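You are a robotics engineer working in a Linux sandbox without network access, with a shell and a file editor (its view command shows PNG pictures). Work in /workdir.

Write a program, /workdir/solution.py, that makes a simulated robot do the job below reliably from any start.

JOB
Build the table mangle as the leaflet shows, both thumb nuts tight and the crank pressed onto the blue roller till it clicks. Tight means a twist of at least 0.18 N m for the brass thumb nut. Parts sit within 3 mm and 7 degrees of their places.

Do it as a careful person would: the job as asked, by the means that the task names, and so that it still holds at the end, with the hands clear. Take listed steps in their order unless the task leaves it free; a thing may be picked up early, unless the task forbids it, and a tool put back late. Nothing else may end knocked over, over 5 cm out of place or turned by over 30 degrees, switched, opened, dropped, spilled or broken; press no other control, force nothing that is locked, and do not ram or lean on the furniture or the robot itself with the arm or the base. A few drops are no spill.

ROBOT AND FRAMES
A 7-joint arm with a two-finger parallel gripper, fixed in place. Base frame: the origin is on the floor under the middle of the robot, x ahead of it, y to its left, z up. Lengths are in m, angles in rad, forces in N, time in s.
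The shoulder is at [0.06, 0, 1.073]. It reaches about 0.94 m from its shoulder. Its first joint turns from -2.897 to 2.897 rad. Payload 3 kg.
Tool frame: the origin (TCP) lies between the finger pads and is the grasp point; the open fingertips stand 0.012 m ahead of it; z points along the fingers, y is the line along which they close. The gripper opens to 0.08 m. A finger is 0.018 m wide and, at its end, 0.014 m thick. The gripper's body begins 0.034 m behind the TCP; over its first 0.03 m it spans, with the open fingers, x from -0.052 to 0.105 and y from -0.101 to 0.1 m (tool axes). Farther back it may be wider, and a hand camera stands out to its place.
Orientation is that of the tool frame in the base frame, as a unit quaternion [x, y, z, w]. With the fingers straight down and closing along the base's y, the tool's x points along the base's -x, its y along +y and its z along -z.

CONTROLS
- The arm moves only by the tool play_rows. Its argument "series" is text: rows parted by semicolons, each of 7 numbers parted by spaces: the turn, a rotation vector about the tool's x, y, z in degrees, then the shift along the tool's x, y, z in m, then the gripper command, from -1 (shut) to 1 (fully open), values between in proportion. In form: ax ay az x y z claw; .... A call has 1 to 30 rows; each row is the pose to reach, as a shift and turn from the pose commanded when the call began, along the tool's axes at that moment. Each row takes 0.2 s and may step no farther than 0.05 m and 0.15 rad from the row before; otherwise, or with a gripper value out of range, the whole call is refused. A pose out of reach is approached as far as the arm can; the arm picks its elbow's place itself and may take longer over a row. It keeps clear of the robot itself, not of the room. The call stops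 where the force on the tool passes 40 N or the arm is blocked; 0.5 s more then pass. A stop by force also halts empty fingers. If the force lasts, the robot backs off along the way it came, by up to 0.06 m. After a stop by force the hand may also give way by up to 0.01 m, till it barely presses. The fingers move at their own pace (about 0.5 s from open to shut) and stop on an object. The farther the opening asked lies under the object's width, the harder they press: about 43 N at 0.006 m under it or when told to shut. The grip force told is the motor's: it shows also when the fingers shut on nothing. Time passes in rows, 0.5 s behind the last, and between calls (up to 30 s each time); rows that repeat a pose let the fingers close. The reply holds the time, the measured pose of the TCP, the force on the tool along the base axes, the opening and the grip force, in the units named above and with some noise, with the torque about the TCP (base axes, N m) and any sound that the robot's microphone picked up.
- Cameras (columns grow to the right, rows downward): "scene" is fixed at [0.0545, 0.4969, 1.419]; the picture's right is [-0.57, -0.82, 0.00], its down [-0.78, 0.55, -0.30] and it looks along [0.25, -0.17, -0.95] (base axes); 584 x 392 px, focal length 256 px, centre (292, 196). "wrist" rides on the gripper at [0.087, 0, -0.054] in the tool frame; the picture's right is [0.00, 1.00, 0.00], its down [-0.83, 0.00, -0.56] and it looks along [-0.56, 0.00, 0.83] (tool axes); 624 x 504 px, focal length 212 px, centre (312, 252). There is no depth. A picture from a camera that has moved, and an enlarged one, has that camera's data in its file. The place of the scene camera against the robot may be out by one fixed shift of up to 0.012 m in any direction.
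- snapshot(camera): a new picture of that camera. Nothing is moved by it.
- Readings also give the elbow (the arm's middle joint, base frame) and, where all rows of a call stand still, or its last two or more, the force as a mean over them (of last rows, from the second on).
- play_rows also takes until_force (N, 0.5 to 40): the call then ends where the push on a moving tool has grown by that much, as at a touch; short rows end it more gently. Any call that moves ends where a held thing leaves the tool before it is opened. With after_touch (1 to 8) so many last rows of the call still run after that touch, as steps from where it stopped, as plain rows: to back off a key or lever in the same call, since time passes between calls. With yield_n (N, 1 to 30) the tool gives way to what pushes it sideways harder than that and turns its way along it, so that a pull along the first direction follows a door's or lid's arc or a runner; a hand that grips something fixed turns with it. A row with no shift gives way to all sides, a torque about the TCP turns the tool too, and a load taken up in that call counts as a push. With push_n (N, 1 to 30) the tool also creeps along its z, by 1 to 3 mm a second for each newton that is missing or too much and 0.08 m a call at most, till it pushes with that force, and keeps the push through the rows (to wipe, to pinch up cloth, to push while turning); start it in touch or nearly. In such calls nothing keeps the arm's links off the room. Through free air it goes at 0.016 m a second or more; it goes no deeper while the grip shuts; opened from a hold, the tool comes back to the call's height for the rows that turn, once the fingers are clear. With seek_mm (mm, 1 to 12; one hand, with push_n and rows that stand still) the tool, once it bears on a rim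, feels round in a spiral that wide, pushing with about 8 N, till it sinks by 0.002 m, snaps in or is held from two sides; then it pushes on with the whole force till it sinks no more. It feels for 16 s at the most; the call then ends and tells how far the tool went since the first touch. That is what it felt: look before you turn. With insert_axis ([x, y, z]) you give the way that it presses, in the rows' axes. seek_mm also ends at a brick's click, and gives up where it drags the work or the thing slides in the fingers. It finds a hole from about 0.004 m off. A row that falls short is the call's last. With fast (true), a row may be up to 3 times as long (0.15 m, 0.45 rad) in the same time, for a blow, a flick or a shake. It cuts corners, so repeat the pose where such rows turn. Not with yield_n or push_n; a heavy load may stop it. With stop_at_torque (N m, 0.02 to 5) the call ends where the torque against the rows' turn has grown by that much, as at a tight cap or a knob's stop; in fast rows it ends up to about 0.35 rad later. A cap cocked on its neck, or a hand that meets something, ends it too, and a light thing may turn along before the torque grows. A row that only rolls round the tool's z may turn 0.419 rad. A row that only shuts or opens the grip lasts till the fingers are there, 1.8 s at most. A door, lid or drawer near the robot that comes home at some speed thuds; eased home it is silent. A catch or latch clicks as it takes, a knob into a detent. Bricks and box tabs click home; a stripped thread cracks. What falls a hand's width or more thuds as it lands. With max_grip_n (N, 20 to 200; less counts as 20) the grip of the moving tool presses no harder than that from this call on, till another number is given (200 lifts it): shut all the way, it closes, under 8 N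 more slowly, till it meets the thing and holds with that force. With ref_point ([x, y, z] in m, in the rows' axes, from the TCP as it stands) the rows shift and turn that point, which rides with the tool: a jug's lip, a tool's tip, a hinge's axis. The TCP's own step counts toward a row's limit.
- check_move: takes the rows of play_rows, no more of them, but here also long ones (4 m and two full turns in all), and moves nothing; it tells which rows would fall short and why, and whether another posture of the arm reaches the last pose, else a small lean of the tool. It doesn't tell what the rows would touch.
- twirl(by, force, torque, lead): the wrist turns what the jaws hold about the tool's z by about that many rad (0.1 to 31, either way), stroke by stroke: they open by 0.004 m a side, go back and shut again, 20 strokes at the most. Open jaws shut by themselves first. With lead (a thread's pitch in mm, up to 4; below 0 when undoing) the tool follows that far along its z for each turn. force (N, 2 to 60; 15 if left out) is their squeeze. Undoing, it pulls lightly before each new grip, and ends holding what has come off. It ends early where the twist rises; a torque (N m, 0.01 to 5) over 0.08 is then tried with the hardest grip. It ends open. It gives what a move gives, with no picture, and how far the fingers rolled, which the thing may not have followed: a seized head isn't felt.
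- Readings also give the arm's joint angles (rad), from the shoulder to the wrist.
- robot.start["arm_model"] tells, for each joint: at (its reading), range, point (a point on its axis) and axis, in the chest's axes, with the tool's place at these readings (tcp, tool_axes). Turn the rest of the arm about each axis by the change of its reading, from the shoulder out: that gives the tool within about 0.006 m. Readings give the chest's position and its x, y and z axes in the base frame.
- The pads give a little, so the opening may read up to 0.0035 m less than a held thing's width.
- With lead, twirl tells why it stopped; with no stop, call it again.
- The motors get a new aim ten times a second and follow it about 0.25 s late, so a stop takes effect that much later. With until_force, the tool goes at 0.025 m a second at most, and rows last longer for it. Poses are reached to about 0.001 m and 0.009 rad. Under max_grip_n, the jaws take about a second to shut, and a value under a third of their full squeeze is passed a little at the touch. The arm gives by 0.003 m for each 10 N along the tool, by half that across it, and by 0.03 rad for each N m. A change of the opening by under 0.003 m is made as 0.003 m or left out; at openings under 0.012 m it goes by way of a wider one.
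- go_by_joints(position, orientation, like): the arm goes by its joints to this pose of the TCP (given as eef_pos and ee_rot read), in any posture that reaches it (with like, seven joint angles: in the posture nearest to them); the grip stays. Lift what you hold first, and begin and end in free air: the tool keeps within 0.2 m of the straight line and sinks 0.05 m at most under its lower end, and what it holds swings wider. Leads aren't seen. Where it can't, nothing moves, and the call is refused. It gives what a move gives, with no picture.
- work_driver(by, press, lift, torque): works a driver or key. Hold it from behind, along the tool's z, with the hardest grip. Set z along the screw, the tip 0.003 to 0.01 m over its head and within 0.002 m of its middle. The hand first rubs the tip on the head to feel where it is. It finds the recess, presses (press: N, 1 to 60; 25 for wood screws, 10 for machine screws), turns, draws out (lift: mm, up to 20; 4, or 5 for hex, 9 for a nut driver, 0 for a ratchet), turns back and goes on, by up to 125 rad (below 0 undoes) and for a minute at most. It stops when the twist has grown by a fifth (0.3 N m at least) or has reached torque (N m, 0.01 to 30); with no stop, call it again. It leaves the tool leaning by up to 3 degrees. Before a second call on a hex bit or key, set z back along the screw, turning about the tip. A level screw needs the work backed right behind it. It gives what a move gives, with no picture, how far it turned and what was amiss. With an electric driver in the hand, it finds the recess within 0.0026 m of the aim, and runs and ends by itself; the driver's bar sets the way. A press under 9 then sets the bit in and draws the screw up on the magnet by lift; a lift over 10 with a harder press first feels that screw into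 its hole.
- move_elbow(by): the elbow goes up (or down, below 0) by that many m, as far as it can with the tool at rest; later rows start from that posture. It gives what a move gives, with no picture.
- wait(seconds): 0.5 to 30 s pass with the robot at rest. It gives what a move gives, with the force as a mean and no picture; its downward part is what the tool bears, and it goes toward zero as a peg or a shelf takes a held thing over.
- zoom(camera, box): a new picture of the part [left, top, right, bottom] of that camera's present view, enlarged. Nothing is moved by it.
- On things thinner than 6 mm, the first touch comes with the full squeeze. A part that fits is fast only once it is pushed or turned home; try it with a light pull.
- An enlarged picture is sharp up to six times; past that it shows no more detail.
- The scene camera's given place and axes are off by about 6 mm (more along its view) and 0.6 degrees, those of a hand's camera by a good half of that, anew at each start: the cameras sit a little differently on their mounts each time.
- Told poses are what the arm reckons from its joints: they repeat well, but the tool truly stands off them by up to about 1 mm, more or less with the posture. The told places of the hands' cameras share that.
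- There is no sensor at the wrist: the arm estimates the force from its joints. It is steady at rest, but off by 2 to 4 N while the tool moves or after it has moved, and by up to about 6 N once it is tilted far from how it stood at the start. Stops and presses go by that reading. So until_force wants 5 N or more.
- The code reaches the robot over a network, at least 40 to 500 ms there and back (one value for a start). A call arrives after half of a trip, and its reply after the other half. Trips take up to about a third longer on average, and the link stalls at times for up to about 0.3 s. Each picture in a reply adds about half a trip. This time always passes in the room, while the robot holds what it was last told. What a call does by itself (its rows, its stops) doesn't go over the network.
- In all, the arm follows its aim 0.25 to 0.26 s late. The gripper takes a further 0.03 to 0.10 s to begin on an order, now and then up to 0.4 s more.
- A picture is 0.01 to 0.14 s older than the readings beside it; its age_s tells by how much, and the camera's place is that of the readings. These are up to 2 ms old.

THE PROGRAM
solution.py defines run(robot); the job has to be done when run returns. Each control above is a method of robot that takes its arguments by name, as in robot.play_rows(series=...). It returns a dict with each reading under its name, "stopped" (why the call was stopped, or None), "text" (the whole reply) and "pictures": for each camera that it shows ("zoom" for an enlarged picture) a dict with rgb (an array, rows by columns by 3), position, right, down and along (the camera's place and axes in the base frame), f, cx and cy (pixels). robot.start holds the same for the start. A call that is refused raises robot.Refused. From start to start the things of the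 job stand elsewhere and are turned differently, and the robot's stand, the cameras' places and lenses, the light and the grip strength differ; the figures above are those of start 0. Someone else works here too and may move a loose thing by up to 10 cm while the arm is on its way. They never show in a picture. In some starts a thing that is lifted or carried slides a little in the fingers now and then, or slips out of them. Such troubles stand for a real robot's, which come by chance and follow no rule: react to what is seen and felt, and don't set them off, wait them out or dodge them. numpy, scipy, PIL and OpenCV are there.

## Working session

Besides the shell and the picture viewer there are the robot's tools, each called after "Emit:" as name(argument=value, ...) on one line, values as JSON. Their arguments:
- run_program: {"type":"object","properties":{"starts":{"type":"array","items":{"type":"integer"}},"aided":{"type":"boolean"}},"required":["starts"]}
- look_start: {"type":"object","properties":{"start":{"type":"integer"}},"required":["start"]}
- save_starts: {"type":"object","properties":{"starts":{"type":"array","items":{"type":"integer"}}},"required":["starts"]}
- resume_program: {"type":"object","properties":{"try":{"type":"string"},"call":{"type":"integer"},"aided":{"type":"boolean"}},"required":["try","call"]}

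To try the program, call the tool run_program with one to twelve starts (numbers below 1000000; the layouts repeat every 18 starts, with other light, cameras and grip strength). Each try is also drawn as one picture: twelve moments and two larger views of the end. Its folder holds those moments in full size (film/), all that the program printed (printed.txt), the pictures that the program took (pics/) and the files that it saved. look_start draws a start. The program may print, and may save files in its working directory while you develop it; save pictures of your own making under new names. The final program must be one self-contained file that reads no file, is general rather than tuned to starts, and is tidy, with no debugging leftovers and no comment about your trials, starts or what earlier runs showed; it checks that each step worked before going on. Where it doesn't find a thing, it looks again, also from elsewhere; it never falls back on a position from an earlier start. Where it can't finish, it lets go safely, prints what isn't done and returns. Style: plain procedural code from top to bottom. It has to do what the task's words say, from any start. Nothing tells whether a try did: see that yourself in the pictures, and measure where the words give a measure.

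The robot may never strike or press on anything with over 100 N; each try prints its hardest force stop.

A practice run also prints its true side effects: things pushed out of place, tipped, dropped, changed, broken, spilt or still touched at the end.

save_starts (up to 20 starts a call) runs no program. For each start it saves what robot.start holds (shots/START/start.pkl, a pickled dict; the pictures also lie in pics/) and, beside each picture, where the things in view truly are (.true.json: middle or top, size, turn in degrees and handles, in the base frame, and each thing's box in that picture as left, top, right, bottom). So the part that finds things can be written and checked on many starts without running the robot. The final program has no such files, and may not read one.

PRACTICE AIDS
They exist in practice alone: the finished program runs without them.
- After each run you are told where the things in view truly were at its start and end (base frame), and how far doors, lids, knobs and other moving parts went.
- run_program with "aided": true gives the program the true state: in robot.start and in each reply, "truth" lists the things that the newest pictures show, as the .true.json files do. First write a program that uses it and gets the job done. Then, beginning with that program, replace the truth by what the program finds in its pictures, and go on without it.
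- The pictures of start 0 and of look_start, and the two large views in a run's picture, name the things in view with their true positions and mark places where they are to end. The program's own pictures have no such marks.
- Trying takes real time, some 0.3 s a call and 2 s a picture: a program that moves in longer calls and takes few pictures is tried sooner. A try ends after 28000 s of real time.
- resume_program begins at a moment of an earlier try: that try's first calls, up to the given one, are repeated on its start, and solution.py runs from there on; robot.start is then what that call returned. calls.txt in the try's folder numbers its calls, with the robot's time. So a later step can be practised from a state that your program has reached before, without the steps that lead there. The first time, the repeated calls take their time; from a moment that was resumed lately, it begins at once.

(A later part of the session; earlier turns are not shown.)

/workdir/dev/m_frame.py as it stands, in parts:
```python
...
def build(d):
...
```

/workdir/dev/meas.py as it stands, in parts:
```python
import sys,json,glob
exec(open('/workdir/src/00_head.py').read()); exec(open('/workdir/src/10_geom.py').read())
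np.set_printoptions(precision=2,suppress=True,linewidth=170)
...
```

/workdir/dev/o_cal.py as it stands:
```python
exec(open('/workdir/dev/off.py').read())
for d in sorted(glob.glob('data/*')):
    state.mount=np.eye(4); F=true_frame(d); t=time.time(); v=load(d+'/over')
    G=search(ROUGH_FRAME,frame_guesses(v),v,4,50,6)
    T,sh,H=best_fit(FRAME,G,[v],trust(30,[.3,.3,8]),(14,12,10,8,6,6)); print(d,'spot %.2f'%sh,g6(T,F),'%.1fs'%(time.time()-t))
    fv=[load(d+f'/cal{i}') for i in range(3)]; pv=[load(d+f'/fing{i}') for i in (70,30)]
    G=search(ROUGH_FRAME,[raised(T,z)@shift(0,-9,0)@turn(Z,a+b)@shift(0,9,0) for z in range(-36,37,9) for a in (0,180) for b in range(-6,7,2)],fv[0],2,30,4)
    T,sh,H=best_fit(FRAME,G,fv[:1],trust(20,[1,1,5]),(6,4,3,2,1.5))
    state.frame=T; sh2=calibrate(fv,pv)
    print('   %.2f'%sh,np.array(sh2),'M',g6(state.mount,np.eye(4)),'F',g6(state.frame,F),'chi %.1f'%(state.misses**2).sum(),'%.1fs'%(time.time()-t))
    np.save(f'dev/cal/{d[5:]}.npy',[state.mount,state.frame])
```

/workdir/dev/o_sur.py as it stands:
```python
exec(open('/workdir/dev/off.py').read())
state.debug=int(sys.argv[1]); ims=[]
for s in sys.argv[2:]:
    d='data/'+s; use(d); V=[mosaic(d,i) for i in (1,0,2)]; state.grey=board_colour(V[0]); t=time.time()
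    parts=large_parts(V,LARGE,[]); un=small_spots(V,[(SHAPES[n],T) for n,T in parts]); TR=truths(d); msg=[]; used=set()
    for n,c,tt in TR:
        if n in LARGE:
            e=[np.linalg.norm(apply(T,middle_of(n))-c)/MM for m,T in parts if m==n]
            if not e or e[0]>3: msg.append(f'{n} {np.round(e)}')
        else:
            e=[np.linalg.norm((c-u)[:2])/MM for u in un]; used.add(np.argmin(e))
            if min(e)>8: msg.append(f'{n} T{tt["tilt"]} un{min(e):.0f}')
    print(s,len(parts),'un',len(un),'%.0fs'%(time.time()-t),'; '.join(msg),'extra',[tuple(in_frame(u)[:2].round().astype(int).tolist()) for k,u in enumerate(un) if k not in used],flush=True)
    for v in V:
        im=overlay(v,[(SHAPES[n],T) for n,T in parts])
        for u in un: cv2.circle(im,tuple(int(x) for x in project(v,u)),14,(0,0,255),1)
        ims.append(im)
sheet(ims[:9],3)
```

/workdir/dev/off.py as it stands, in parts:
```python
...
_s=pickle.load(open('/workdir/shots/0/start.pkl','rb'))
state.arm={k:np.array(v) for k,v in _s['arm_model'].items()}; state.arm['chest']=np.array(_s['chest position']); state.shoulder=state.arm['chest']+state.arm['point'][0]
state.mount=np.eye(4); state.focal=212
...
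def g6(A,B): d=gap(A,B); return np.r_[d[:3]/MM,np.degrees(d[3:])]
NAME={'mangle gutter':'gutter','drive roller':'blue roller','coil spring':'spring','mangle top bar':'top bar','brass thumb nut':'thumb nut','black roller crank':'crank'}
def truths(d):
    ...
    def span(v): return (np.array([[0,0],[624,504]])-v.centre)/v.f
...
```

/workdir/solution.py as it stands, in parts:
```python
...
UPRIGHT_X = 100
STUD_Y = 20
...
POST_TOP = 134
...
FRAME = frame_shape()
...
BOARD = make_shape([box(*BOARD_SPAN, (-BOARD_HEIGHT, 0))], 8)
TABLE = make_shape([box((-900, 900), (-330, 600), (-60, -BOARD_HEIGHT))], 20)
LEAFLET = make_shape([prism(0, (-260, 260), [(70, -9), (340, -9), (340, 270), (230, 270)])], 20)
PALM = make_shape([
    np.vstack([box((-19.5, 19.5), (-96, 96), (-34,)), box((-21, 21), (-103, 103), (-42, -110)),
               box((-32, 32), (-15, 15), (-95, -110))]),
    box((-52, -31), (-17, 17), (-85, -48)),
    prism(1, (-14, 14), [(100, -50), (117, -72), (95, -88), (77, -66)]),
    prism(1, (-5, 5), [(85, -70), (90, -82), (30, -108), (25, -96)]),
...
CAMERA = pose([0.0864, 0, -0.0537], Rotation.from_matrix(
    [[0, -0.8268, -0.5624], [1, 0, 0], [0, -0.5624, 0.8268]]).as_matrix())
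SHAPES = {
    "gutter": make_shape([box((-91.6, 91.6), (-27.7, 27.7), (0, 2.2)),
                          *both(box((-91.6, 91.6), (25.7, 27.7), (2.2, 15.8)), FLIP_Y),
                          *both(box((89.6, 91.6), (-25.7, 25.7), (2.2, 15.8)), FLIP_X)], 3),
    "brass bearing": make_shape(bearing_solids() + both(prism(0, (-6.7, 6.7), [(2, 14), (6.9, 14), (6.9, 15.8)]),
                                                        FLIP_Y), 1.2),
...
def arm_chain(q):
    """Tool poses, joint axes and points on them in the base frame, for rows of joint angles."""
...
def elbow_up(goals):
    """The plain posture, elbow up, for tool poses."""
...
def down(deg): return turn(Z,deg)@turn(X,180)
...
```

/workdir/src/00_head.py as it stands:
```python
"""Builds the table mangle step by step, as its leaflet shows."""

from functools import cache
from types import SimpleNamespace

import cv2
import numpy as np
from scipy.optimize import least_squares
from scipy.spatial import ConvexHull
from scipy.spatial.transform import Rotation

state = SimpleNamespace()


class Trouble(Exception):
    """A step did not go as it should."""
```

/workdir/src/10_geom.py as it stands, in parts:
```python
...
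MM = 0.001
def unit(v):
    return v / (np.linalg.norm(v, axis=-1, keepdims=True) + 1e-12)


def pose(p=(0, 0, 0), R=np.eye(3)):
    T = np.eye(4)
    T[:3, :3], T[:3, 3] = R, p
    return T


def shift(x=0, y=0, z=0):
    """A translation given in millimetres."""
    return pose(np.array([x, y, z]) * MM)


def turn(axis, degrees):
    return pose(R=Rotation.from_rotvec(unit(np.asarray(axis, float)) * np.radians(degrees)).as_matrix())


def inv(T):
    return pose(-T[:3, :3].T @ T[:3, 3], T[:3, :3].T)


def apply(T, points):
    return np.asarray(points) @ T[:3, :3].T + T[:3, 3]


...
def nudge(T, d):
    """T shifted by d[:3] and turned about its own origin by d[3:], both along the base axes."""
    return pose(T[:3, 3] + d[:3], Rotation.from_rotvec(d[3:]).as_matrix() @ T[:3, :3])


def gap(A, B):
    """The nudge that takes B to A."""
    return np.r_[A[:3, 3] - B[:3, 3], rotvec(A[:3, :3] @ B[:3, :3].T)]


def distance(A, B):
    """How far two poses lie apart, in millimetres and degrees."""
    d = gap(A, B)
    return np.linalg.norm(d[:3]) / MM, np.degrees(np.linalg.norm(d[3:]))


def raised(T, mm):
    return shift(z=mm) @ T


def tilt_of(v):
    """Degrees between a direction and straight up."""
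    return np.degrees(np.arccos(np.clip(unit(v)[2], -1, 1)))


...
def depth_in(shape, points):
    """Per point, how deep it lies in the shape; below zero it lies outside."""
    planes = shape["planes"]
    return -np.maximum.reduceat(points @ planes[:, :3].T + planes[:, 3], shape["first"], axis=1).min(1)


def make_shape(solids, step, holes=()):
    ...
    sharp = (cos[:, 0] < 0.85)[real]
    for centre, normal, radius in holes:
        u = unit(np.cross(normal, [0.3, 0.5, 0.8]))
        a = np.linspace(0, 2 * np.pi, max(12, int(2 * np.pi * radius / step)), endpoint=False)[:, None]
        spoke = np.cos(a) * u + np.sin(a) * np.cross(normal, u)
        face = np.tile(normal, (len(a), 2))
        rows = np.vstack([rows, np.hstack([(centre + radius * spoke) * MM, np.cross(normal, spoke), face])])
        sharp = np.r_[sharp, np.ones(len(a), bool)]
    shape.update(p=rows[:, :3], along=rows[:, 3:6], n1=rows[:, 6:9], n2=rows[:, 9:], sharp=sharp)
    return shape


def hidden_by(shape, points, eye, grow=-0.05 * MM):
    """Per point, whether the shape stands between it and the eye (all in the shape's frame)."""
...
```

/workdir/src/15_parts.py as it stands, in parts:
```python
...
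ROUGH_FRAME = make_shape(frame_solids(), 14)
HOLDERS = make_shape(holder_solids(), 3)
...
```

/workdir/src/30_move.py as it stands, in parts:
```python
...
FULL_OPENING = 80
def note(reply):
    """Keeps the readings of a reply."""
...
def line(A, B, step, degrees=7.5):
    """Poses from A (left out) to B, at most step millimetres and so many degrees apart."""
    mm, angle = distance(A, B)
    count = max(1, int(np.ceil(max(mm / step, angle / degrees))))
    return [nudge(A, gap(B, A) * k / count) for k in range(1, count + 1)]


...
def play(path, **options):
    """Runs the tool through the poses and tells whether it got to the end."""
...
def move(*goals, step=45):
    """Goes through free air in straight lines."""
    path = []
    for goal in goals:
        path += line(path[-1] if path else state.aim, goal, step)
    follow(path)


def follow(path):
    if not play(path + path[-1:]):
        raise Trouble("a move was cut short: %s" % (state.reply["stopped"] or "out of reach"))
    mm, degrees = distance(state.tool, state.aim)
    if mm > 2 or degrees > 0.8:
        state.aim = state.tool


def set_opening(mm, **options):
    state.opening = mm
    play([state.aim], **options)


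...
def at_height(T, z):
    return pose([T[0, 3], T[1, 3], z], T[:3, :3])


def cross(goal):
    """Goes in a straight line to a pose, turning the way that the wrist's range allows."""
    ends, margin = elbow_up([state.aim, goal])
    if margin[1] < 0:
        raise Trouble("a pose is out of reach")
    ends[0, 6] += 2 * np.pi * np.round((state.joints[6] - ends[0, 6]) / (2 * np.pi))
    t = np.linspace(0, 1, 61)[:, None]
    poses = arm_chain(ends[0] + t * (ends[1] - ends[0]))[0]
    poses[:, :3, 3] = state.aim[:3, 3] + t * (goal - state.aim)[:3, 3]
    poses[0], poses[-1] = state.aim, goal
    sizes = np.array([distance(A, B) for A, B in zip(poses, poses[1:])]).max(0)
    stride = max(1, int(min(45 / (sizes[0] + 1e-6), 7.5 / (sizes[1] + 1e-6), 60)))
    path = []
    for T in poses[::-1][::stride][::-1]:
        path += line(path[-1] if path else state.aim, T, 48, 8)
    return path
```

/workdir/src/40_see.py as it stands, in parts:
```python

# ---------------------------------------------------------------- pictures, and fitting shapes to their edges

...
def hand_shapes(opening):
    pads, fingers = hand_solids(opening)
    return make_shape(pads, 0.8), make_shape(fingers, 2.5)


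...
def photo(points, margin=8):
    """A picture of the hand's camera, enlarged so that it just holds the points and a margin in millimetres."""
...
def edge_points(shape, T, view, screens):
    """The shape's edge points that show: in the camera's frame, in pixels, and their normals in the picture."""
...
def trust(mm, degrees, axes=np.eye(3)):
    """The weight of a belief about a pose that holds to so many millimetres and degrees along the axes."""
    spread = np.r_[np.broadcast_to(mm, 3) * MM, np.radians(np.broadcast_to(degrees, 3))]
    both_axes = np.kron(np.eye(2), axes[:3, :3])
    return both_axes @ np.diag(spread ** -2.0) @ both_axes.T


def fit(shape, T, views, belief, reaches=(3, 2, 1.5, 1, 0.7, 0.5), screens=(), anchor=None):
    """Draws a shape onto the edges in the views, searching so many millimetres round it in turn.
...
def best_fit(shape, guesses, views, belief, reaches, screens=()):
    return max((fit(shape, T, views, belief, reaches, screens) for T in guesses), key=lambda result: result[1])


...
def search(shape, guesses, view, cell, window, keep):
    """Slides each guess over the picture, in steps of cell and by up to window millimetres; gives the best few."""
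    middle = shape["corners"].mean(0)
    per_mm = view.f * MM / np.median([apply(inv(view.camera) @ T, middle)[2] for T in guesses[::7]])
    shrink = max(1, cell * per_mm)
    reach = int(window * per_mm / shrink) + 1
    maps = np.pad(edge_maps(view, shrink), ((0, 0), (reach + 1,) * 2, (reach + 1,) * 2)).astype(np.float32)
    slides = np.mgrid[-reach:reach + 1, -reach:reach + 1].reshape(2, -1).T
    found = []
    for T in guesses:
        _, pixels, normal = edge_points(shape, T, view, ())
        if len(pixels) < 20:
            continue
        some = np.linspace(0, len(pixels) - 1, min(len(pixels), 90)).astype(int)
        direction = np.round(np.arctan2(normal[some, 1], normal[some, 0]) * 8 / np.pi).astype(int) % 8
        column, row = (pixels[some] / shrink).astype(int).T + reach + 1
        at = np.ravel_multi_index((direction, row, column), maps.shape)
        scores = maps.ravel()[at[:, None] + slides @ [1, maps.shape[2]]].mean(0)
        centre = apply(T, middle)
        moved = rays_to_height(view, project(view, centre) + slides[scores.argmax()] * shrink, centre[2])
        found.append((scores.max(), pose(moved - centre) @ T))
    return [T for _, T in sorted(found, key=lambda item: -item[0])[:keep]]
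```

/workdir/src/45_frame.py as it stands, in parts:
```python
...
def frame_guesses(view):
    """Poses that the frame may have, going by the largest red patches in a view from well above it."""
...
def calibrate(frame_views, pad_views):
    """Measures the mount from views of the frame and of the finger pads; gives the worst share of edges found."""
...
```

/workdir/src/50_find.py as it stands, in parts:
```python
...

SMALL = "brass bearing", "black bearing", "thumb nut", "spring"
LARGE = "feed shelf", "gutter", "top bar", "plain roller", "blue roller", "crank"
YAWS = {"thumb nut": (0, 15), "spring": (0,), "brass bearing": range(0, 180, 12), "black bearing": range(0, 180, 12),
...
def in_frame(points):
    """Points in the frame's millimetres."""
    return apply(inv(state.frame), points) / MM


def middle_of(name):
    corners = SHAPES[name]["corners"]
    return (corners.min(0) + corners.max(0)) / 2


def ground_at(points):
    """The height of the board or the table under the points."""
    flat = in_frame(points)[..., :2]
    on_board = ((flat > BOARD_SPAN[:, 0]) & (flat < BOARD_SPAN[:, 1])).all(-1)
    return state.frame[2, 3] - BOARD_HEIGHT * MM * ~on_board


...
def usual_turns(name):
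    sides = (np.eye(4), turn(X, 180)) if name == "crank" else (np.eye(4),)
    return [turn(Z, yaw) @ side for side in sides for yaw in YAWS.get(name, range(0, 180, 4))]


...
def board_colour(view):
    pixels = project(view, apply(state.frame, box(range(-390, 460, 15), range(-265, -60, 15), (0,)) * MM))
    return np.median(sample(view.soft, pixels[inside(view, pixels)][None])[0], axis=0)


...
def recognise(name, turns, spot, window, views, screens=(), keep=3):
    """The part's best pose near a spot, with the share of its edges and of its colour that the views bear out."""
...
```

View /workdir/dev/t.png

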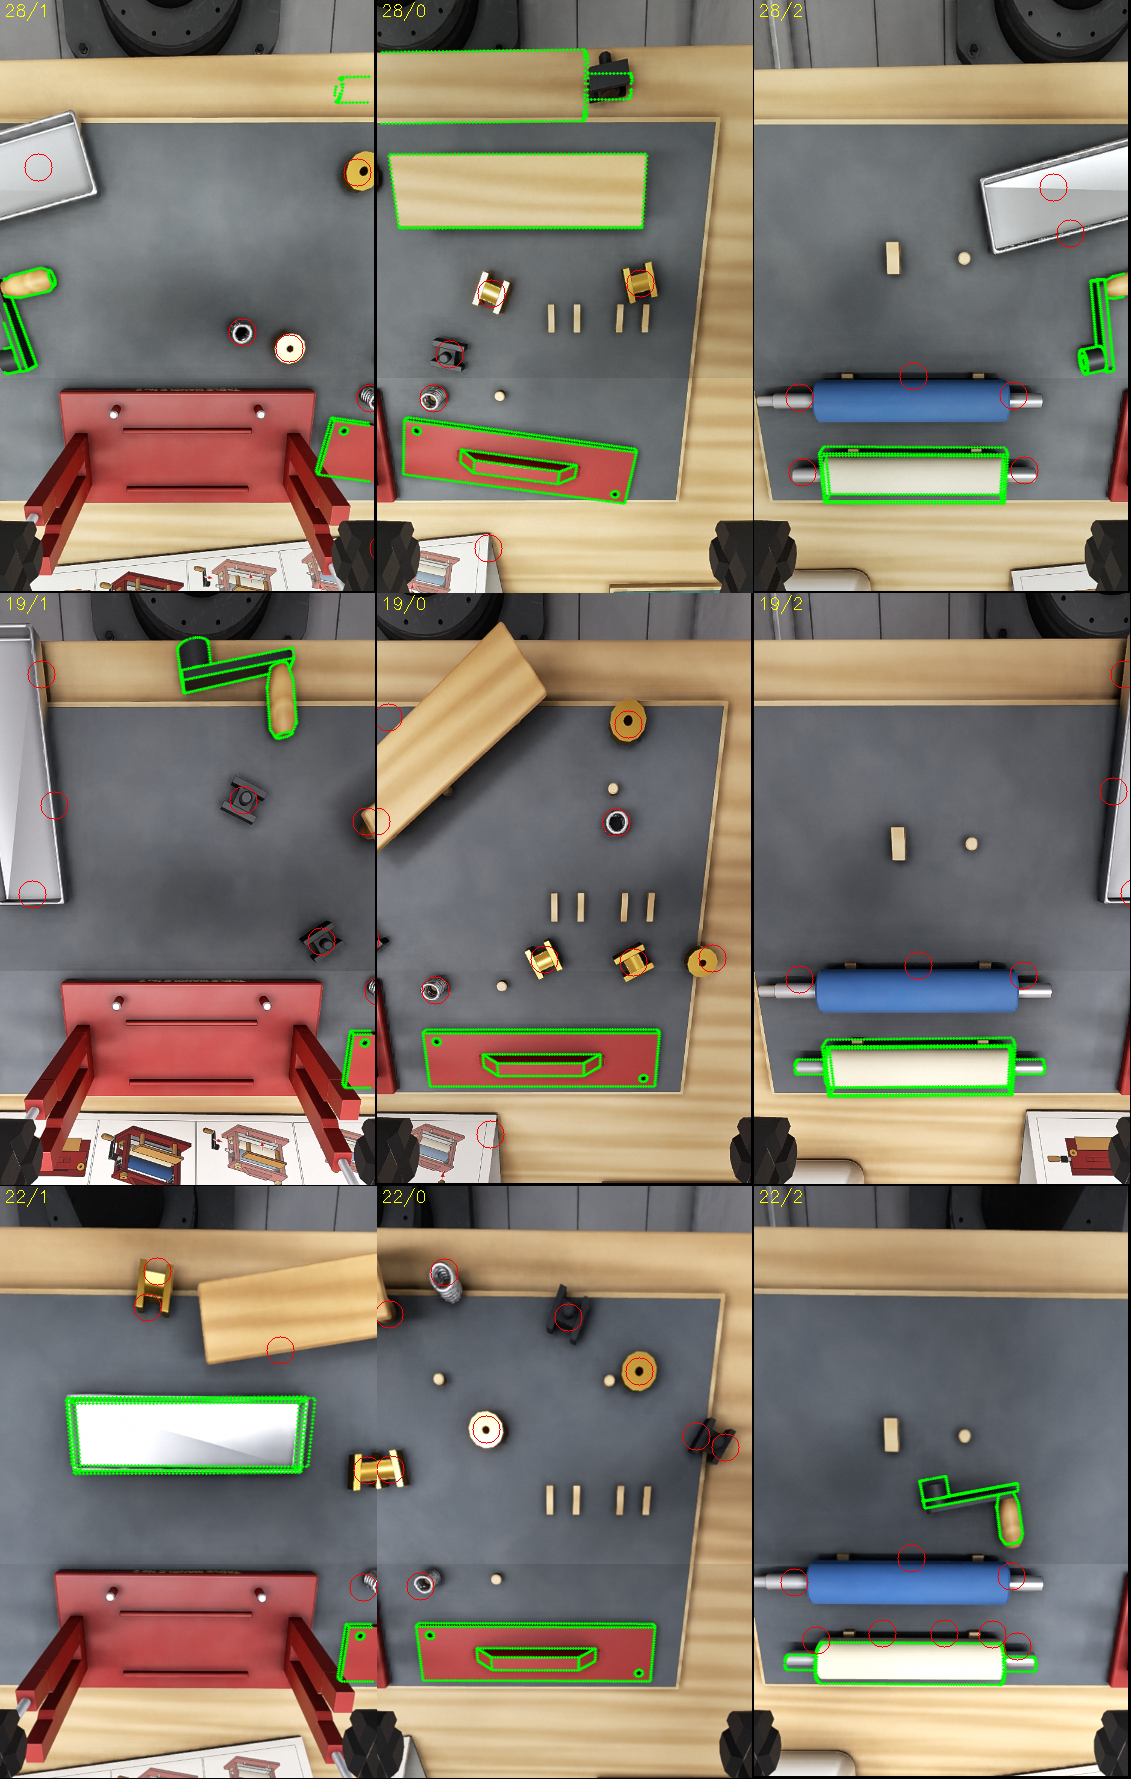

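```bash
cd /workdir
cat > src/55_room.py <<'E'

# ---------------------------------------------------------------- room for the hand, and ways through it

AMPLE = 30


def clearance(shape, T, other, place):
    """Millimetres between two shapes (a little less near corners), up to AMPLE; below zero they overlap."""
    least = AMPLE
    to_other = inv(place) @ T
    for moved, fixed, between in (shape, other, to_other), (other, shape, inv(to_other)):
        low, high = fixed["span"] + [[-AMPLE * MM], [AMPLE * MM]]
        corners = apply(between, moved["box"])
        if (corners.min(0) > high).any() or (corners.max(0) < low).any():
            return AMPLE
        points = apply(between, moved["skin"])
        points = points[((points > low) & (points < high)).all(1)]
        if len(points):
            least = min(least, -depth_in(fixed, points).max() / MM)
    return least


def ground():
    return [(BOARD, state.frame), (TABLE, state.frame)]


def standing(but=None):
    """All that stands on the board and the table, as (shape, pose)."""
    fixed = [(shape, state.frame) for shape in (FRAME, HOLDERS, LEAFLET)]
    return fixed + [(SHAPES[part.name], part.T) for part in state.built + state.loose if part is not but]


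def least_room(shape, T, things):
    return min(clearance(shape, T, *thing) for thing in things)


def hand_room(tool, opening, but=None):
    """The hand's least clearance; the fingers may come close to the ground and to the part named."""
    return min(least_room(PALM, tool, ground() + standing()),
               least_room(hand_shapes(round(opening))[1], tool, standing(but)))


def free_room(tool):
    """The least clearance of the hand and of what it holds."""
    things = ground() + standing()
    moving = [(PALM, tool), (hand_shapes(round(max(state.width, state.opening)))[1], tool)]
    if state.held:
        moving.append((SHAPES[state.held.name], tool @ state.held.T))
    return min(least_room(shape, T, things) for shape, T in moving)


def in_reach(*tools):
    return elbow_up(tools)[1].min() > 0.08


def way_to(goal):
    """The lowest way to a pose that keeps clear of everything: up, across and down."""
    wanted = min(18, free_room(state.aim) - 1.5, free_room(goal) - 1.5)
    lowest = max(state.aim[2, 3], goal[2, 3])
    for z in lowest, *np.arange(lowest + 0.03, max(lowest + 0.04, state.frame[2, 3] + 0.36), 0.03):
        start, end = at_height(state.aim, z), at_height(goal, z)
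        if not in_reach(end):
            continue
        across = cross(start, end)
        path = line(state.aim, start, 40) + across + line(end, goal, 30)
        steps = [T for A, B in zip([state.aim] + path, path) for T in line(A, B, 20, 8)]
        if all(free_room(T) >= wanted for T in steps):
            return path
    raise Trouble("no clear way was found")


def travel(goal):
    follow(way_to(goal))
E
python - <<'E'
s=open('/workdir/src/10_geom.py').read()
s=s.replace("""    shape.update(p=rows[:, :3], along=rows[:, 3:6], n1=rows[:, 6:9], n2=rows[:, 9:], sharp=sharp)
""","""    span = np.array([shape["corners"].min(0), shape["corners"].max(0)])
    shape.update(p=rows[:, :3], along=rows[:, 3:6], n1=rows[:, 6:9], n2=rows[:, 9:], sharp=sharp, span=span,
                 box=box(*span.T), skin=np.vstack([rows[::max(1, int(3 / step)), :3], shape["corners"]]))
""")
open('/workdir/src/10_geom.py','w').write(s)
s=open('/workdir/src/30_move.py').read()
a=s.index("def cross(")
s=s[:a]+'''def cross(start, goal):
    """Poses on the straight line between two poses, turning the way that the wrist's range allows."""
    ends, _ = elbow_up([start, goal])
    ends[0, 6] += 2 * np.pi * np.round((state.joints[6] - ends[0, 6]) / (2 * np.pi))
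    t = np.linspace(0, 1, 61)[:, None]
    poses = arm_chain(ends[0] + t * (ends[1] - ends[0]))[0]
    poses[:, :3, 3] = start[:3, 3] + t * (goal - start)[:3, 3]
    poses[0], poses[-1] = start, goal
    sizes = np.array([distance(A, B) for A, B in zip(poses, poses[1:])]).max(0)
    stride = max(1, int(min(40 / (sizes[0] + 1e-6), 7.5 / (sizes[1] + 1e-6), 60)))
    path = []
    for T in poses[::-1][::stride][::-1]:
        path += line(path[-1] if path else start, T, 48, 8)
    return path


def settle(goal):
    """Brings the tool to a pose nearby, making up for what it falls short."""
    move(goal, step=15)
    for _ in range(3):
        mm, degrees = distance(state.tool, goal)
        if mm < 0.25 and degrees < 0.12:
            break
        follow([nudge(state.aim, 0.8 * gap(goal, state.tool))])


def feel(way, force, step=4):
    """Shifts the tool slowly by a vector till it meets something; gives the millimetres that were left."""
    goal = state.tool[:3, 3] + way
    play(line(state.aim, pose(way) @ state.aim, step), until_force=force)
    left = (goal - state.tool[:3, 3]) @ unit(way) / MM
    log('feel %.1f left %.1f F' % (np.linalg.norm(way) / MM, left), state.force.round(1), state.reply['stopped'] and state.reply['stopped'][:60])  # dev
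    return left
'''
s=s.replace("""    count = max(1, int(np.ceil(max(mm / step, angle / degrees))))
""","""    count = int(np.ceil(max(mm / step, angle / degrees) - 1e-3))
""").replace("    follow(path)\n\n\ndef follow(path):\n    if not play(path + path[-1:]):","    follow(path)\n\n\ndef follow(path):\n    if not play(path + path[-1:]):")
open('/workdir/src/30_move.py','w').write(s)
s=open('/workdir/src/50_find.py').read()
s=s.replace('''    corners = SHAPES[name]["corners"]
    return (corners.min(0) + corners.max(0)) / 2''','''    return SHAPES[name]["span"].mean(0)''')
open('/workdir/src/50_find.py','w').write(s)
E
cat > src/60_look.py <<'E'

# ---------------------------------------------------------------- looking

def pointing_down(yaw, tilt=0):
    """Fingers down, the camera's side toward the heading yaw; a tilt above zero lifts the camera's side."""
    return turn(Z, yaw) @ turn(X, 180) @ turn(Y, tilt)


def heading(v):
    return np.degrees(np.arctan2(v[1], v[0]))


def extent(name, T):
    return apply(T, SHAPES[name]["box"])


def in_sight(points, tool, but=None):
    """The share of the points that nothing hides from the hand's camera."""
    eye = (tool @ CAMERA)[:3, 3]
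    hidden = np.zeros(len(points), bool)
    for shape, T in standing(but):
        if shape is not HOLDERS:
            hidden |= hidden_by(shape, apply(inv(T), points), apply(inv(T), eye))
    return 1 - hidden.mean()


def look_at(spot, radius, but=None, unlike=None):
    """Two pictures of a spot's surroundings, from two places a little apart."""
    points = spot + box((-radius, radius), (-radius, radius), (-8, 12)) * MM
    targets = spot + box((-8, 8), (-8, 8), (6,)) * MM
    options = []
    for height in np.array([0, 45, 110]) + max(140, 1.6 * radius):
        for slant in 22, 40:
            for yaw in range(0, 360, 30):
                eye = pose(spot) @ turn(Z, yaw) @ shift(height * np.tan(np.radians(slant)), 0, height)
                pair = [eye @ shift(y=side * 0.28 * height) @ pointing_down(0) @ pose(-CAMERA[:3, 3]) for side in (1, -1)]
                options.append((height + 3 * slant, yaw, pair))
    joints, margins = elbow_up([pair for _, _, pair in options])
    costs = [cost + 25 * abs(q[6] - state.joints[6]) for (cost, _, _), q in zip(options, joints[::2])]
    for k in np.argsort(costs):
        _, yaw, pair = options[k]
        if (margins[2 * k:2 * k + 2].min() > 0.08 and (unlike is None or np.cos(np.radians(yaw - unlike)) < 0.3)
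                and all(free_room(tool) > 20 and in_sight(targets, tool, but) == 1 for tool in pair)):
            views = []
            for tool in sorted(pair, key=lambda tool: distance(tool, state.aim)[0]):
                travel(tool)
                views.append(photo(points, 0))
            return views
    raise Trouble("there is no clear view of a part")


def find_frame():
    """Looks round from above till the frame shows, then measures it and the camera's mount from three sides."""
    start = heading(state.tool[:3, 3] - state.shoulder)
    for azimuth in sorted((0, 45, -45, 90, -90), key=lambda a: abs(a - 0.5 * start)):
        above = pose(state.shoulder) @ turn(Z, azimuth) @ shift(460, 0, 50) @ pointing_down(180, 10)
        follow(cross(state.aim, above))
        view = photo(apply(above, box((-900, 900), (-900, 900), (100,)) * MM))
        guesses = search(ROUGH_FRAME, frame_guesses(view), view, 4, 50, 6)
        if not guesses:
            continue
        rough, share, _ = best_fit(FRAME, guesses, [view], trust(30, (0.3, 0.3, 8)), (14, 12, 10, 8, 6, 6))
        log('overview', azimuth, share)  # dev
        if share > 0.6 and measure_frame(pose(rough[:3, 3]) @ turn(Z, heading(rough[:, 0]))):
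            return
    raise Trouble("the mangle's frame was not found")


def measure_frame(rough):
    facing = heading(state.shoulder - rough[:3, 3])
    front = heading(-rough[:, 1])
    front += 180 * (np.cos(np.radians(front - facing)) < 0)
    frame_views, pad_views = [], []
    for side in 0, -70, 70:
        tool = pose(rough[:3, 3]) @ turn(Z, front) @ shift(15, 0, 290) @ pointing_down(side)
        if not in_reach(tool):
            return False
        follow(cross(state.aim, tool))
        frame_views.append(photo(apply(rough, FRAME["corners"]), 8 if side else 22))
        if side:
            set_opening(70 if side < 0 else 30)
            pad_views.append(photo(apply(state.tool, hand_shapes(round(state.width))[0]["corners"]), 8))
            state.opening = FULL_OPENING
        else:
            guesses = [raised(rough, z) @ shift(y=-9) @ turn(Z, half + yaw) @ shift(y=9)
                       for z in range(-36, 37, 9) for half in (0, 180) for yaw in range(-6, 7, 2)]
            guesses = search(ROUGH_FRAME, guesses, frame_views[0], 2, 30, 4)
            rough, share, _ = best_fit(FRAME, guesses, frame_views, trust(20, (1, 1, 5)), (6, 4, 3, 2, 1.5))
            if share < 0.6:
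                return False
    state.frame = rough
    shares = calibrate(frame_views, pad_views)
    log('calibrated', np.round(shares, 2), 'chi %.0f' % (state.misses ** 2).sum(), g6(state.mount, np.eye(4)))  # dev
    return min(shares) > 0.5


def survey_views():
    """Three overlapping pictures of the whole board from above."""
    views = []
    for x in sorted((-270, 30, 320), key=lambda x: x * np.sign(30 - in_frame(state.tool[:3, 3])[0]) or x):
        tools = [state.frame @ shift(x * inward, y, 360) @ pointing_down(-90, tilt) @ pose(-CAMERA[:3, 3])
                 for inward, y, tilt in ((1, -160, 20), (1, -170, 10), (0.85, -190, 0), (0.7, -220, 0))]
        travel(next((tool for tool in tools if in_reach(tool)), tools[-1]))
        views.append(photo(apply(state.frame, box((x - 225, x + 225), (-335, 110), (0,)) * MM), 0))
    return views
E
cat > src/70_grip.py <<'E'

# ---------------------------------------------------------------- taking hold of parts and putting them down

def around(count):
    return [turn(Z, 180 * k / count)[:3, 0] for k in range(count)]


def grip_spots(name):
    """Where a part can be gripped: (point, line of closing, width, tilts of the tool, cost), in its own frame."""
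    slight, wide = (0, 8, 16, -8, -16, 26), (0, 10, -10, 15, -15, 25, -25, 35, 46)
    if name in ("gutter", "plain roller", "blue roller", "top bar"):
        z, width = {"gutter": (18, 55.4), "top bar": (21, 13.4)}.get(name, (0, 38))
        return [((x, 0, z), Y, width, slight, abs(x) / 5) for x in (0, 12, -12, 22, -22, 31, -31)]
    if name.endswith("bearing"):
        return [((0, y, 7), X, 23, wide, abs(y)) for y in (0, 3, -3)] + [((0, 0, 7), Y, 27.8, wide, 30)]
    if name == "spring":
        return [((0, 0, z), axis, 17.6, wide, cost) for z, cost in ((18, 0), (12, 10)) for axis in around(8)]
    if name == "thumb nut":
        return [((0, 0, 10.5), turn(Z, 15)[:3, :3] @ axis, 25.1, wide, 0) for axis in around(6)]
    if name == "crank":
        return [((x, 0, 0), Y, 22, (16, 22, 28, -16, -22, -28), 5 - x) for x in (1, 3, 5)]
    return [((0, 0, 53), Y, 43.8, slight, 0)]


def squared_up(held, point, axis):
    """How a part lies in the hand once the jaws have closed on it along an axis through a point."""
    across = held[:3, :3] @ axis
    spot = apply(held, np.array(point) * MM)
    straight = Rotation.align_vectors([Y * np.sign(across[1])], [across])[0].as_matrix()
    return pose(spot * [1, 0, 1], straight) @ pose(-spot) @ held


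def grips(part):
    """Ways to take a part as it lies, the plainest first."""
    found = []
    for point, axis, width, tilts, cost in grip_spots(part.name):
        across = part.T[:3, :3] @ axis
        if abs(across[2]) > 0.55:
            continue
        for side in 90, -90:
            for tilt in tilts:
                tool = pose(apply(part.T, np.array(point) * MM)) @ pointing_down(heading(across) + side, tilt)
                tips = apply(tool, hand_shapes(round(width + 6))[0]["corners"])
                tool = pose([0, 0, max(0, (ground_at(tips) - tips[:, 2]).max() + 1.5 * MM)]) @ tool
                found.append(SimpleNamespace(tool=tool, point=point, axis=axis, width=width,
                                             held=squared_up(inv(tool) @ part.T, point, axis),
                                             cost=cost + abs(tilt) / 4 + 20 * abs(across[2])))
    joints, margins = elbow_up([(grip.tool, raised(grip.tool, HOVER)) for grip in found])
    for grip, q in zip(found, joints[::2]):
        grip.cost += abs(q[6] - 0.8)
    return sorted((grip for grip, margin in zip(found, margins.reshape(-1, 2)) if margin.min() > 0.08),
                  key=lambda grip: grip.cost)


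HOVER = 38


def pick_room(part, grip):
    """Sets how far the jaws open for a grip, and gives the hand's clearance on the way down to it."""
    room, grip.opening = max((min(min(hand_room(raised(grip.tool, up), grip.width + 2 * play, part)
                                      for up in (0, 12)), play), grip.width + 2 * play) for play in (7, 4))
    return room


def best_of(options, room_for, enough):
    """The option with the least cost, where each millimetre of room short of enough costs dearly."""
    best, least = None, np.inf
    for option in options:
        if option.cost >= least:
            break
        room = room_for(option)
        cost = option.cost + 6 * max(0, enough - room)
        if room > 1.5 and cost < least:
            best, least = option, cost
    return best


def seat_for(held, width, step):
    """The step's place, among its like turns, that leaves the hand most room, and that room."""
    best = None, -1
    tools = [[state.frame @ pose(step.way * back * MM) @ seat @ inv(held) for back in (0, -step.depth / 2, -step.depth)]
             for seat in step.seats]
    joints, margins = elbow_up(tools)
    for seat, path, q, margin in zip(step.seats, tools, joints[::3], margins.reshape(-1, 3)):
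        if margin.min() > 0.08 and tilt_of(-path[0][:3, 2]) < 40:
            room = min(hand_room(tool, width + 6) for tool in path)
            room = min(room, 8) - 0.1 * abs(q[6] - 0.8)
            best = max(best, (seat, room), key=lambda option: option[1])
    return best


def plan_grip(part, step):
    """A grip in which the part can be put in its place."""
    def room_for(grip):
        room = pick_room(part, grip)
        return min(room, seat_for(grip.held, grip.width, step)[1]) if room > 1.5 else room

    return best_of(grips(part), room_for, 5)


def check_again(part):
    """A last look from just above; sets the part's pose right, or tells that it is no longer there."""
    view = photo(extent(part.name, part.T), 5)
    T, share, _ = fit(SHAPES[part.name], part.T, [view], trust((1.5, 1.5, 0.7), (0.5, 0.5, 2)), screens=standing(part))
    log('hover fit %.2f' % share, g6(T, part.T)); show(view, part.name, T)  # dev
    if share < 0.45 or distance(T, part.T)[0] > 4:
        raise Trouble("the %s is no longer where it was" % part.name)
    moved, part.T = T @ inv(part.T), T
    return moved


def look_in_hand():
    """Measures how the part lies between the fingers."""
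    held = state.held
    view = photo(extent(held.name, state.tool @ held.T), 5)
    belief = trust((2, 0.2, 2), (0.6, 6, 0.6), view.tool)
    screens = standing()
    result = fit(SHAPES[held.name], view.tool @ held.T, [view], belief, screens=screens)
    guesses = [view.tool @ shift(x, 0, z) @ turn(Y, a) @ held.T for x in (-3, 0, 3) for z in (0, 3) for a in (-9, 0, 9)]
    other = best_fit(SHAPES[held.name], guesses, [view], belief, (3, 2, 1.5, 1, 0.7, 0.5), screens)
    T, share, _ = other if other[1] > result[1] + 0.05 else result
    log('in hand %.2f/%.2f w %.1f' % (result[1], other[1], state.width), g6(inv(view.tool) @ T, held.T)); show(view, held.name, T)  # dev
    if share < 0.35:
        raise Trouble("the %s does not lie in the hand as it should" % held.name)
    held.T = inv(view.tool) @ T


def pick(part, grip):
    state.opening = grip.opening
    travel(raised(grip.tool, HOVER))
    tool = check_again(part) @ grip.tool
    move(raised(tool, HOVER - 8), step=15)
    if feel(tool[:3, 3] - state.tool[:3, 3], 8) > 1.5:
        move(raised(state.aim, HOVER), step=15)
        raise Trouble("the fingers met something beside the %s" % part.name)
    set_opening(0)
    log('gripped w %.1f of %.1f F' % (state.width, grip.width), state.force.round(1), g6(state.tool, tool))  # dev
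    if not -4 < state.width - grip.width < 2.5:
        set_opening(grip.opening)
        move(raised(state.aim, HOVER), step=15)
        raise Trouble("the jaws did not close on the %s" % part.name)
    state.loose.remove(part)
    state.held = SimpleNamespace(name=part.name, width=grip.width,
                                 T=squared_up(inv(state.tool) @ part.T, grip.point, grip.axis))
    move(raised(state.aim, HOVER), step=8)
    look_in_hand()


def let_go(play=3):
    """Opens the jaws a little; gives the part as it was left."""
    part = Part(state.held.name, state.tool @ state.held.T)
    set_opening(state.held.width + 2 * play)
    state.held = None
    return part
E
cat >> src/00_head.py <<'E'


class Part:
    """A part of the mangle and its pose."""

    def __init__(self, name, T):
        self.name, self.T = name, T
E
cat > src/80_build.py <<'E'

# ---------------------------------------------------------------- the leaflet's steps

def step_for(name, place, turns, depth, early=0.0, way=-Z):
    """A step: the part's place in the frame, its like turns there, how far before it the way in begins,
    and how far before it the part is let go."""
    seats = [pose(-way * early * MM) @ place @ T for T in turns]
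    return SimpleNamespace(name=name, place=place, seats=seats, depth=depth, early=early, way=way)


TWO_WAYS = [np.eye(4), turn(Z, 180)]
ANY_WAY = [turn(Z, yaw) for yaw in range(0, 360, 15)]
ENDS = -1, 1
STEPS = [
    step_for("gutter", shift(z=12), TWO_WAYS, 130),
    *[step_for("brass bearing", shift(s * UPRIGHT_X, 0, 30), TWO_WAYS, 42, 67) for s in ENDS],
    step_for("plain roller", shift(z=51), TWO_WAYS, 100),
    step_for("blue roller", shift(z=89), TWO_WAYS[:1], 62),
    *[step_for("black bearing", shift(s * UPRIGHT_X, 0, 96), TWO_WAYS, 43) for s in ENDS],
    *[step_for("spring", shift(s * UPRIGHT_X, 0, 110), ANY_WAY, 29) for s in ENDS],
    step_for("top bar", shift(z=POST_TOP), TWO_WAYS, 30),
    *[step_for("thumb nut", shift(s * UPRIGHT_X, -s * STUD_Y, 142), ANY_WAY, 8, 14) for s in ENDS],
    step_for("crank", shift(124.5, 0, 89), [turn(X, 0), turn(X, 180)], 21, way=-X),
]


def frame_from_here(points):
    """The frame's pose as the hand's camera sees it round the points, free of the arm's own errors."""
    view = photo(apply(state.frame, points * MM), 6)
    screens = [(SHAPES[part.name], part.T) for part in state.built]
    if state.held:
        screens.append((SHAPES[state.held.name], view.tool @ state.held.T))
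    centre = pose(points.mean(0) * MM)
    T, share, _ = fit(FRAME, state.frame, [view], trust(0.7, 0.1), (2.5, 2, 1.5, 1, 0.7, 0.7), screens)
    log('frame here %.2f' % share, g6(inv(state.frame) @ T @ centre, centre)); show(view, FRAME, T)  # dev
    return T if share > 0.4 else state.frame


def line_up(step, back):
    """Brings the held part to its way in, so many millimetres before its seat; gives the tool's pose at the seat."""
    seat, room = seat_for(state.held.T, state.held.width, step)
    log('seat room %.1f' % room)  # dev
    if room < 1:
        raise Trouble("the hand has no room to put the %s in as it holds it" % step.name)
    before = pose(-step.way * back * MM) @ seat
    travel(state.frame @ before @ inv(state.held.T))
    look_in_hand()
    x = step.place[0, 3] / MM
    frame = frame_from_here(box((x - 15, x + 15) if x else (-110, 110), (-30, 30), (90, 160) if x else (10, 160)))
    settle(frame @ before @ inv(state.held.T))
    return frame @ seat @ inv(state.held.T)


def lower_in(step):
    """Lets the held part down into its place and leaves it there."""
    seated = line_up(step, step.depth)
    beyond = 0 if step.early else 1.5
    left = feel(raised(seated, -beyond)[:3, 3] - state.tool[:3, 3], 7) - beyond
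    log('short by %.1f' % left, g6(inv(state.frame) @ state.tool, inv(state.frame) @ seated))  # dev
    if left > 2.5:
        move(raised(state.aim, step.depth - left), step=10)
        raise Trouble("the %s did not go in" % step.name)
    part = let_go()
    move(raised(state.aim, step.depth), step=15)
    state.built.append(Part(step.name, raised(part.T, -step.early)))
E
cat > dev/devlib.py <<'E'

# ---- dev helpers
import json, os
np.set_printoptions(precision=2, suppress=True, linewidth=190)
TRUTH = []; SHOWN = []
NAME = {'mangle gutter':'gutter','drive roller':'blue roller','coil spring':'spring','mangle top bar':'top bar','brass thumb nut':'thumb nut','black roller crank':'crank'}
def g6(A, B): d = gap(A, B); return np.r_[d[:3] / MM, np.degrees(d[3:])]
def log(*a):
    with open('log.txt', 'a') as f: print('[%d]' % getattr(state, 'calls', 0), *a, file=f)
def show(view, shape, T):
    im = view.rgb[:, :, ::-1].copy()
    for p in edge_points(SHAPES[shape] if isinstance(shape, str) else shape, T, view, view.screens)[1]:
        cv2.circle(im, tuple(int(round(x * 8)) for x in p - .5), 7, (0, 255, 0), -1, cv2.LINE_AA, 3)
    cv2.imwrite('s%03d.jpg' % state.calls, im)
def keep_view(v, name, **extra):
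    cv2.imwrite(name + '.png', v.rgb[:, :, ::-1])
    json.dump(dict(position=v.told[:3,3].tolist(), right=v.told[:3,0].tolist(), down=v.told[:3,1].tolist(), along=v.told[:3,2].tolist(), f=v.f, cx=v.centre[0], cy=v.centre[1], width=state.width, **extra), open(name + '.json', 'w'))
def checkpoint():
    import pickle
    d = {k: getattr(state, k) for k in ('mount','frame','aim','opening','focal','arm','shoulder','grey','calls') if hasattr(state, k)}
    d.update(built=[(p.name, p.T) for p in state.built], loose=[(p.name, p.T) for p in state.loose], held=state.held)
    pickle.dump(d, open('cp%03d.pkl' % state.calls, 'wb')); log('CHECKPOINT')
class Spy:
    def __init__(s, r): s.r = r; s.start = r.start; s.Refused = r.Refused; state.calls = 0; s.eat(r.start)
    def eat(s, rep):
        for t in rep.get('truth') or []:
            n = NAME.get(t['name'], t['name'])
            TRUTH[:] = [u for u in TRUTH if not (u['n'] == n and (n not in SMALL or np.linalg.norm(np.subtract(u['centre'], t['centre'])) < .01))] + [dict(t, n=n, call=state.calls)]
        return rep
    def __getattr__(s, n):
        def f(**k):
            state.calls += 1; rep = s.eat(getattr(s.r, n)(**k))
            with open('replies.txt', 'a') as g: print(state.calls, n, {a: b for a, b in k.items() if a != 'series'}, rep['text'].replace('\n', ' | ') if n != 'zoom' else '', file=g)
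            return rep
        return f
def true_pose(t):
    n = t['n']; R = turn(Z, t['yaw'] + (90 if 'roller' in n else 0))
    return pose(np.array(t['centre']) - R[:3, :3] @ middle_of(n), R[:3, :3])
def begin(robot):
    state.robot = robot; note(robot.start); state.aim = state.tool; state.opening = FULL_OPENING; state.mount = np.eye(4)
    state.built, state.loose, state.held = [], [], None
    if 'arm_model' in robot.start and 'wrist' in robot.start.get('pictures', {}):
        state.focal = robot.start['pictures']['wrist']['f']
        state.arm = {k: np.array(v) for k, v in robot.start['arm_model'].items()}; state.arm['chest'] = np.array(robot.start['chest position']); state.shoulder = state.arm['chest'] + state.arm['point'][0]
E
cat > dev/t_aided.py <<'E'
def run(robot):
    robot = Spy(robot); begin(robot); state.debug = 0
    find_frame()
    V = survey_views(); state.grey = board_colour(V[1])
    for i, v in enumerate(V): keep_view(v, 'wide%d' % i)
    json.dump(TRUTH, open('truth.json', 'w')); np.save('cal.npy', [state.mount, state.frame])
    state.loose = [Part(t['n'], true_pose(t)) for t in TRUTH if t['n'] in SHAPES]
    try:
        for step in STEPS[:10]:
            checkpoint(); log('=====', step.name)
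            part = [p for p in state.loose if p.name == step.name][0]
            spot = apply(part.T, middle_of(part.name))
            views = look_at(spot, 24 if step.name in SMALL else 125, part)
            T, e, c = recognise(step.name, usual_turns(step.name), spot, 10, views, standing(part))
            log('seen %.2f %.2f' % (e, c), g6(T, part.T)); show(views[1], part.name, T); part.T = T
            grip = plan_grip(part, step)
            log('grip', grip.point, 'tilt %.0f' % tilt_of(-grip.tool[:3, 2]), grip.opening)
            pick(part, grip)
            lower_in(step)
        checkpoint()
    except Trouble as e: log('TROUBLE', e); print(e)
    travel(state.frame @ shift(0, -90, 220) @ pointing_down(-90)); v = photo(apply(state.frame, FRAME['corners'])); keep_view(v, 'end')
    for t in TRUTH:
        if t['n'] in SHAPES and t['call'] == state.calls: log(t['n'], in_frame(t['centre']).round(1), t['tilt'], round((t['yaw'] - heading(state.frame[:, 0]) + 180) % 360 - 180))
E
cat > dev/build.sh <<'E'
#!/bin/sh
cd /workdir; cat src/[0-8]*.py dev/devlib.py "$@" > solution.py; python -c "import solution"
E
chmod +x dev/build.sh; sed -i 's/^    per_mm = view.f \* MM \/ np.median(\[apply/    if not guesses:\n        return []\n&/' src/40_see.py; dev/build.sh dev/t_aided.py
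```

```text
(no output)
```

Emit:
run_program(starts=[7], aided=true)

```text
start 7: the program ran to its end; ended at 55 s after 31 calls; force stops 0; side effects: wr pan is still touched; picture: runs/012_start7/film.png
truly, at the start (base frame, m): table mangle frame middle [0.663, -0.001, 0.808], turned -91.0 degrees; mangle gutter middle [0.49, 0.002, 0.737], turned -91.0 degrees; plain roller middle [0.68, -0.316, 0.748], turned -179.0 degrees; drive roller middle [0.605, -0.326, 0.748], turned 177.0 degrees; brass bearing middle [0.489, 0.314, 0.736], turned -149.0 degrees; black bearing middle [0.573, 0.304, 0.741], turned -174.0 degrees; coil spring middle [0.613, 0.17, 0.741], turned -91.0 degrees; brass bearing middle [0.416, -0.032, 0.736], turned 89.0 degrees; black bearing middle [0.527, 0.134, 0.741], turned 66.0 degrees; coil spring middle [0.446, 0.379, 0.741], turned -155.0 degrees; mangle top bar middle [0.731, 0.244, 0.742], turned -91.0 degrees; feed shelf middle [0.496, 0.232, 0.757], turned 179.0 degrees; brass thumb nut middle [0.614, 0.367, 0.737], turned 87.0 degrees; brass thumb nut middle [0.415, 0.105, 0.737], turned -57.0 degrees; black roller crank middle [0.477, -0.264, 0.739], turned -3.0 degrees; grey work board middle [0.559, -0.029, 0.732], turned -91.0 degrees
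truly, at the end (base frame, m): table mangle frame middle [0.663, -0.001, 0.808], turned -91.0 degrees; mangle gutter middle [0.562, 0.001, 0.938], turned 178.0 degrees; plain roller middle [0.68, -0.316, 0.748], turned -179.0 degrees; drive roller middle [0.605, -0.326, 0.748], turned 177.0 degrees; brass bearing middle [0.489, 0.314, 0.736], turned -149.0 degrees; black bearing middle [0.573, 0.304, 0.741], turned -174.0 degrees; coil spring middle [0.613, 0.17, 0.741], turned -91.0 degrees; black bearing middle [0.527, 0.134, 0.741], turned 66.0 degrees; coil spring middle [0.446, 0.379, 0.741], turned -155.0 degrees; mangle top bar middle [0.731, 0.244, 0.742], turned -91.0 degrees; feed shelf middle [0.496, 0.232, 0.757], turned 179.0 degrees; brass thumb nut middle [0.614, 0.367, 0.737], turned 87.0 degrees; black roller crank middle [0.477, -0.264, 0.739], turned -3.0 degrees; grey work board middle [0.559, -0.029, 0.732], turned -91.0 degrees; mangle leaflet middle [0.913, -0.07, 0.853], turned -100.0 degrees
the hand has no room to put the gutter in as it holds it
```

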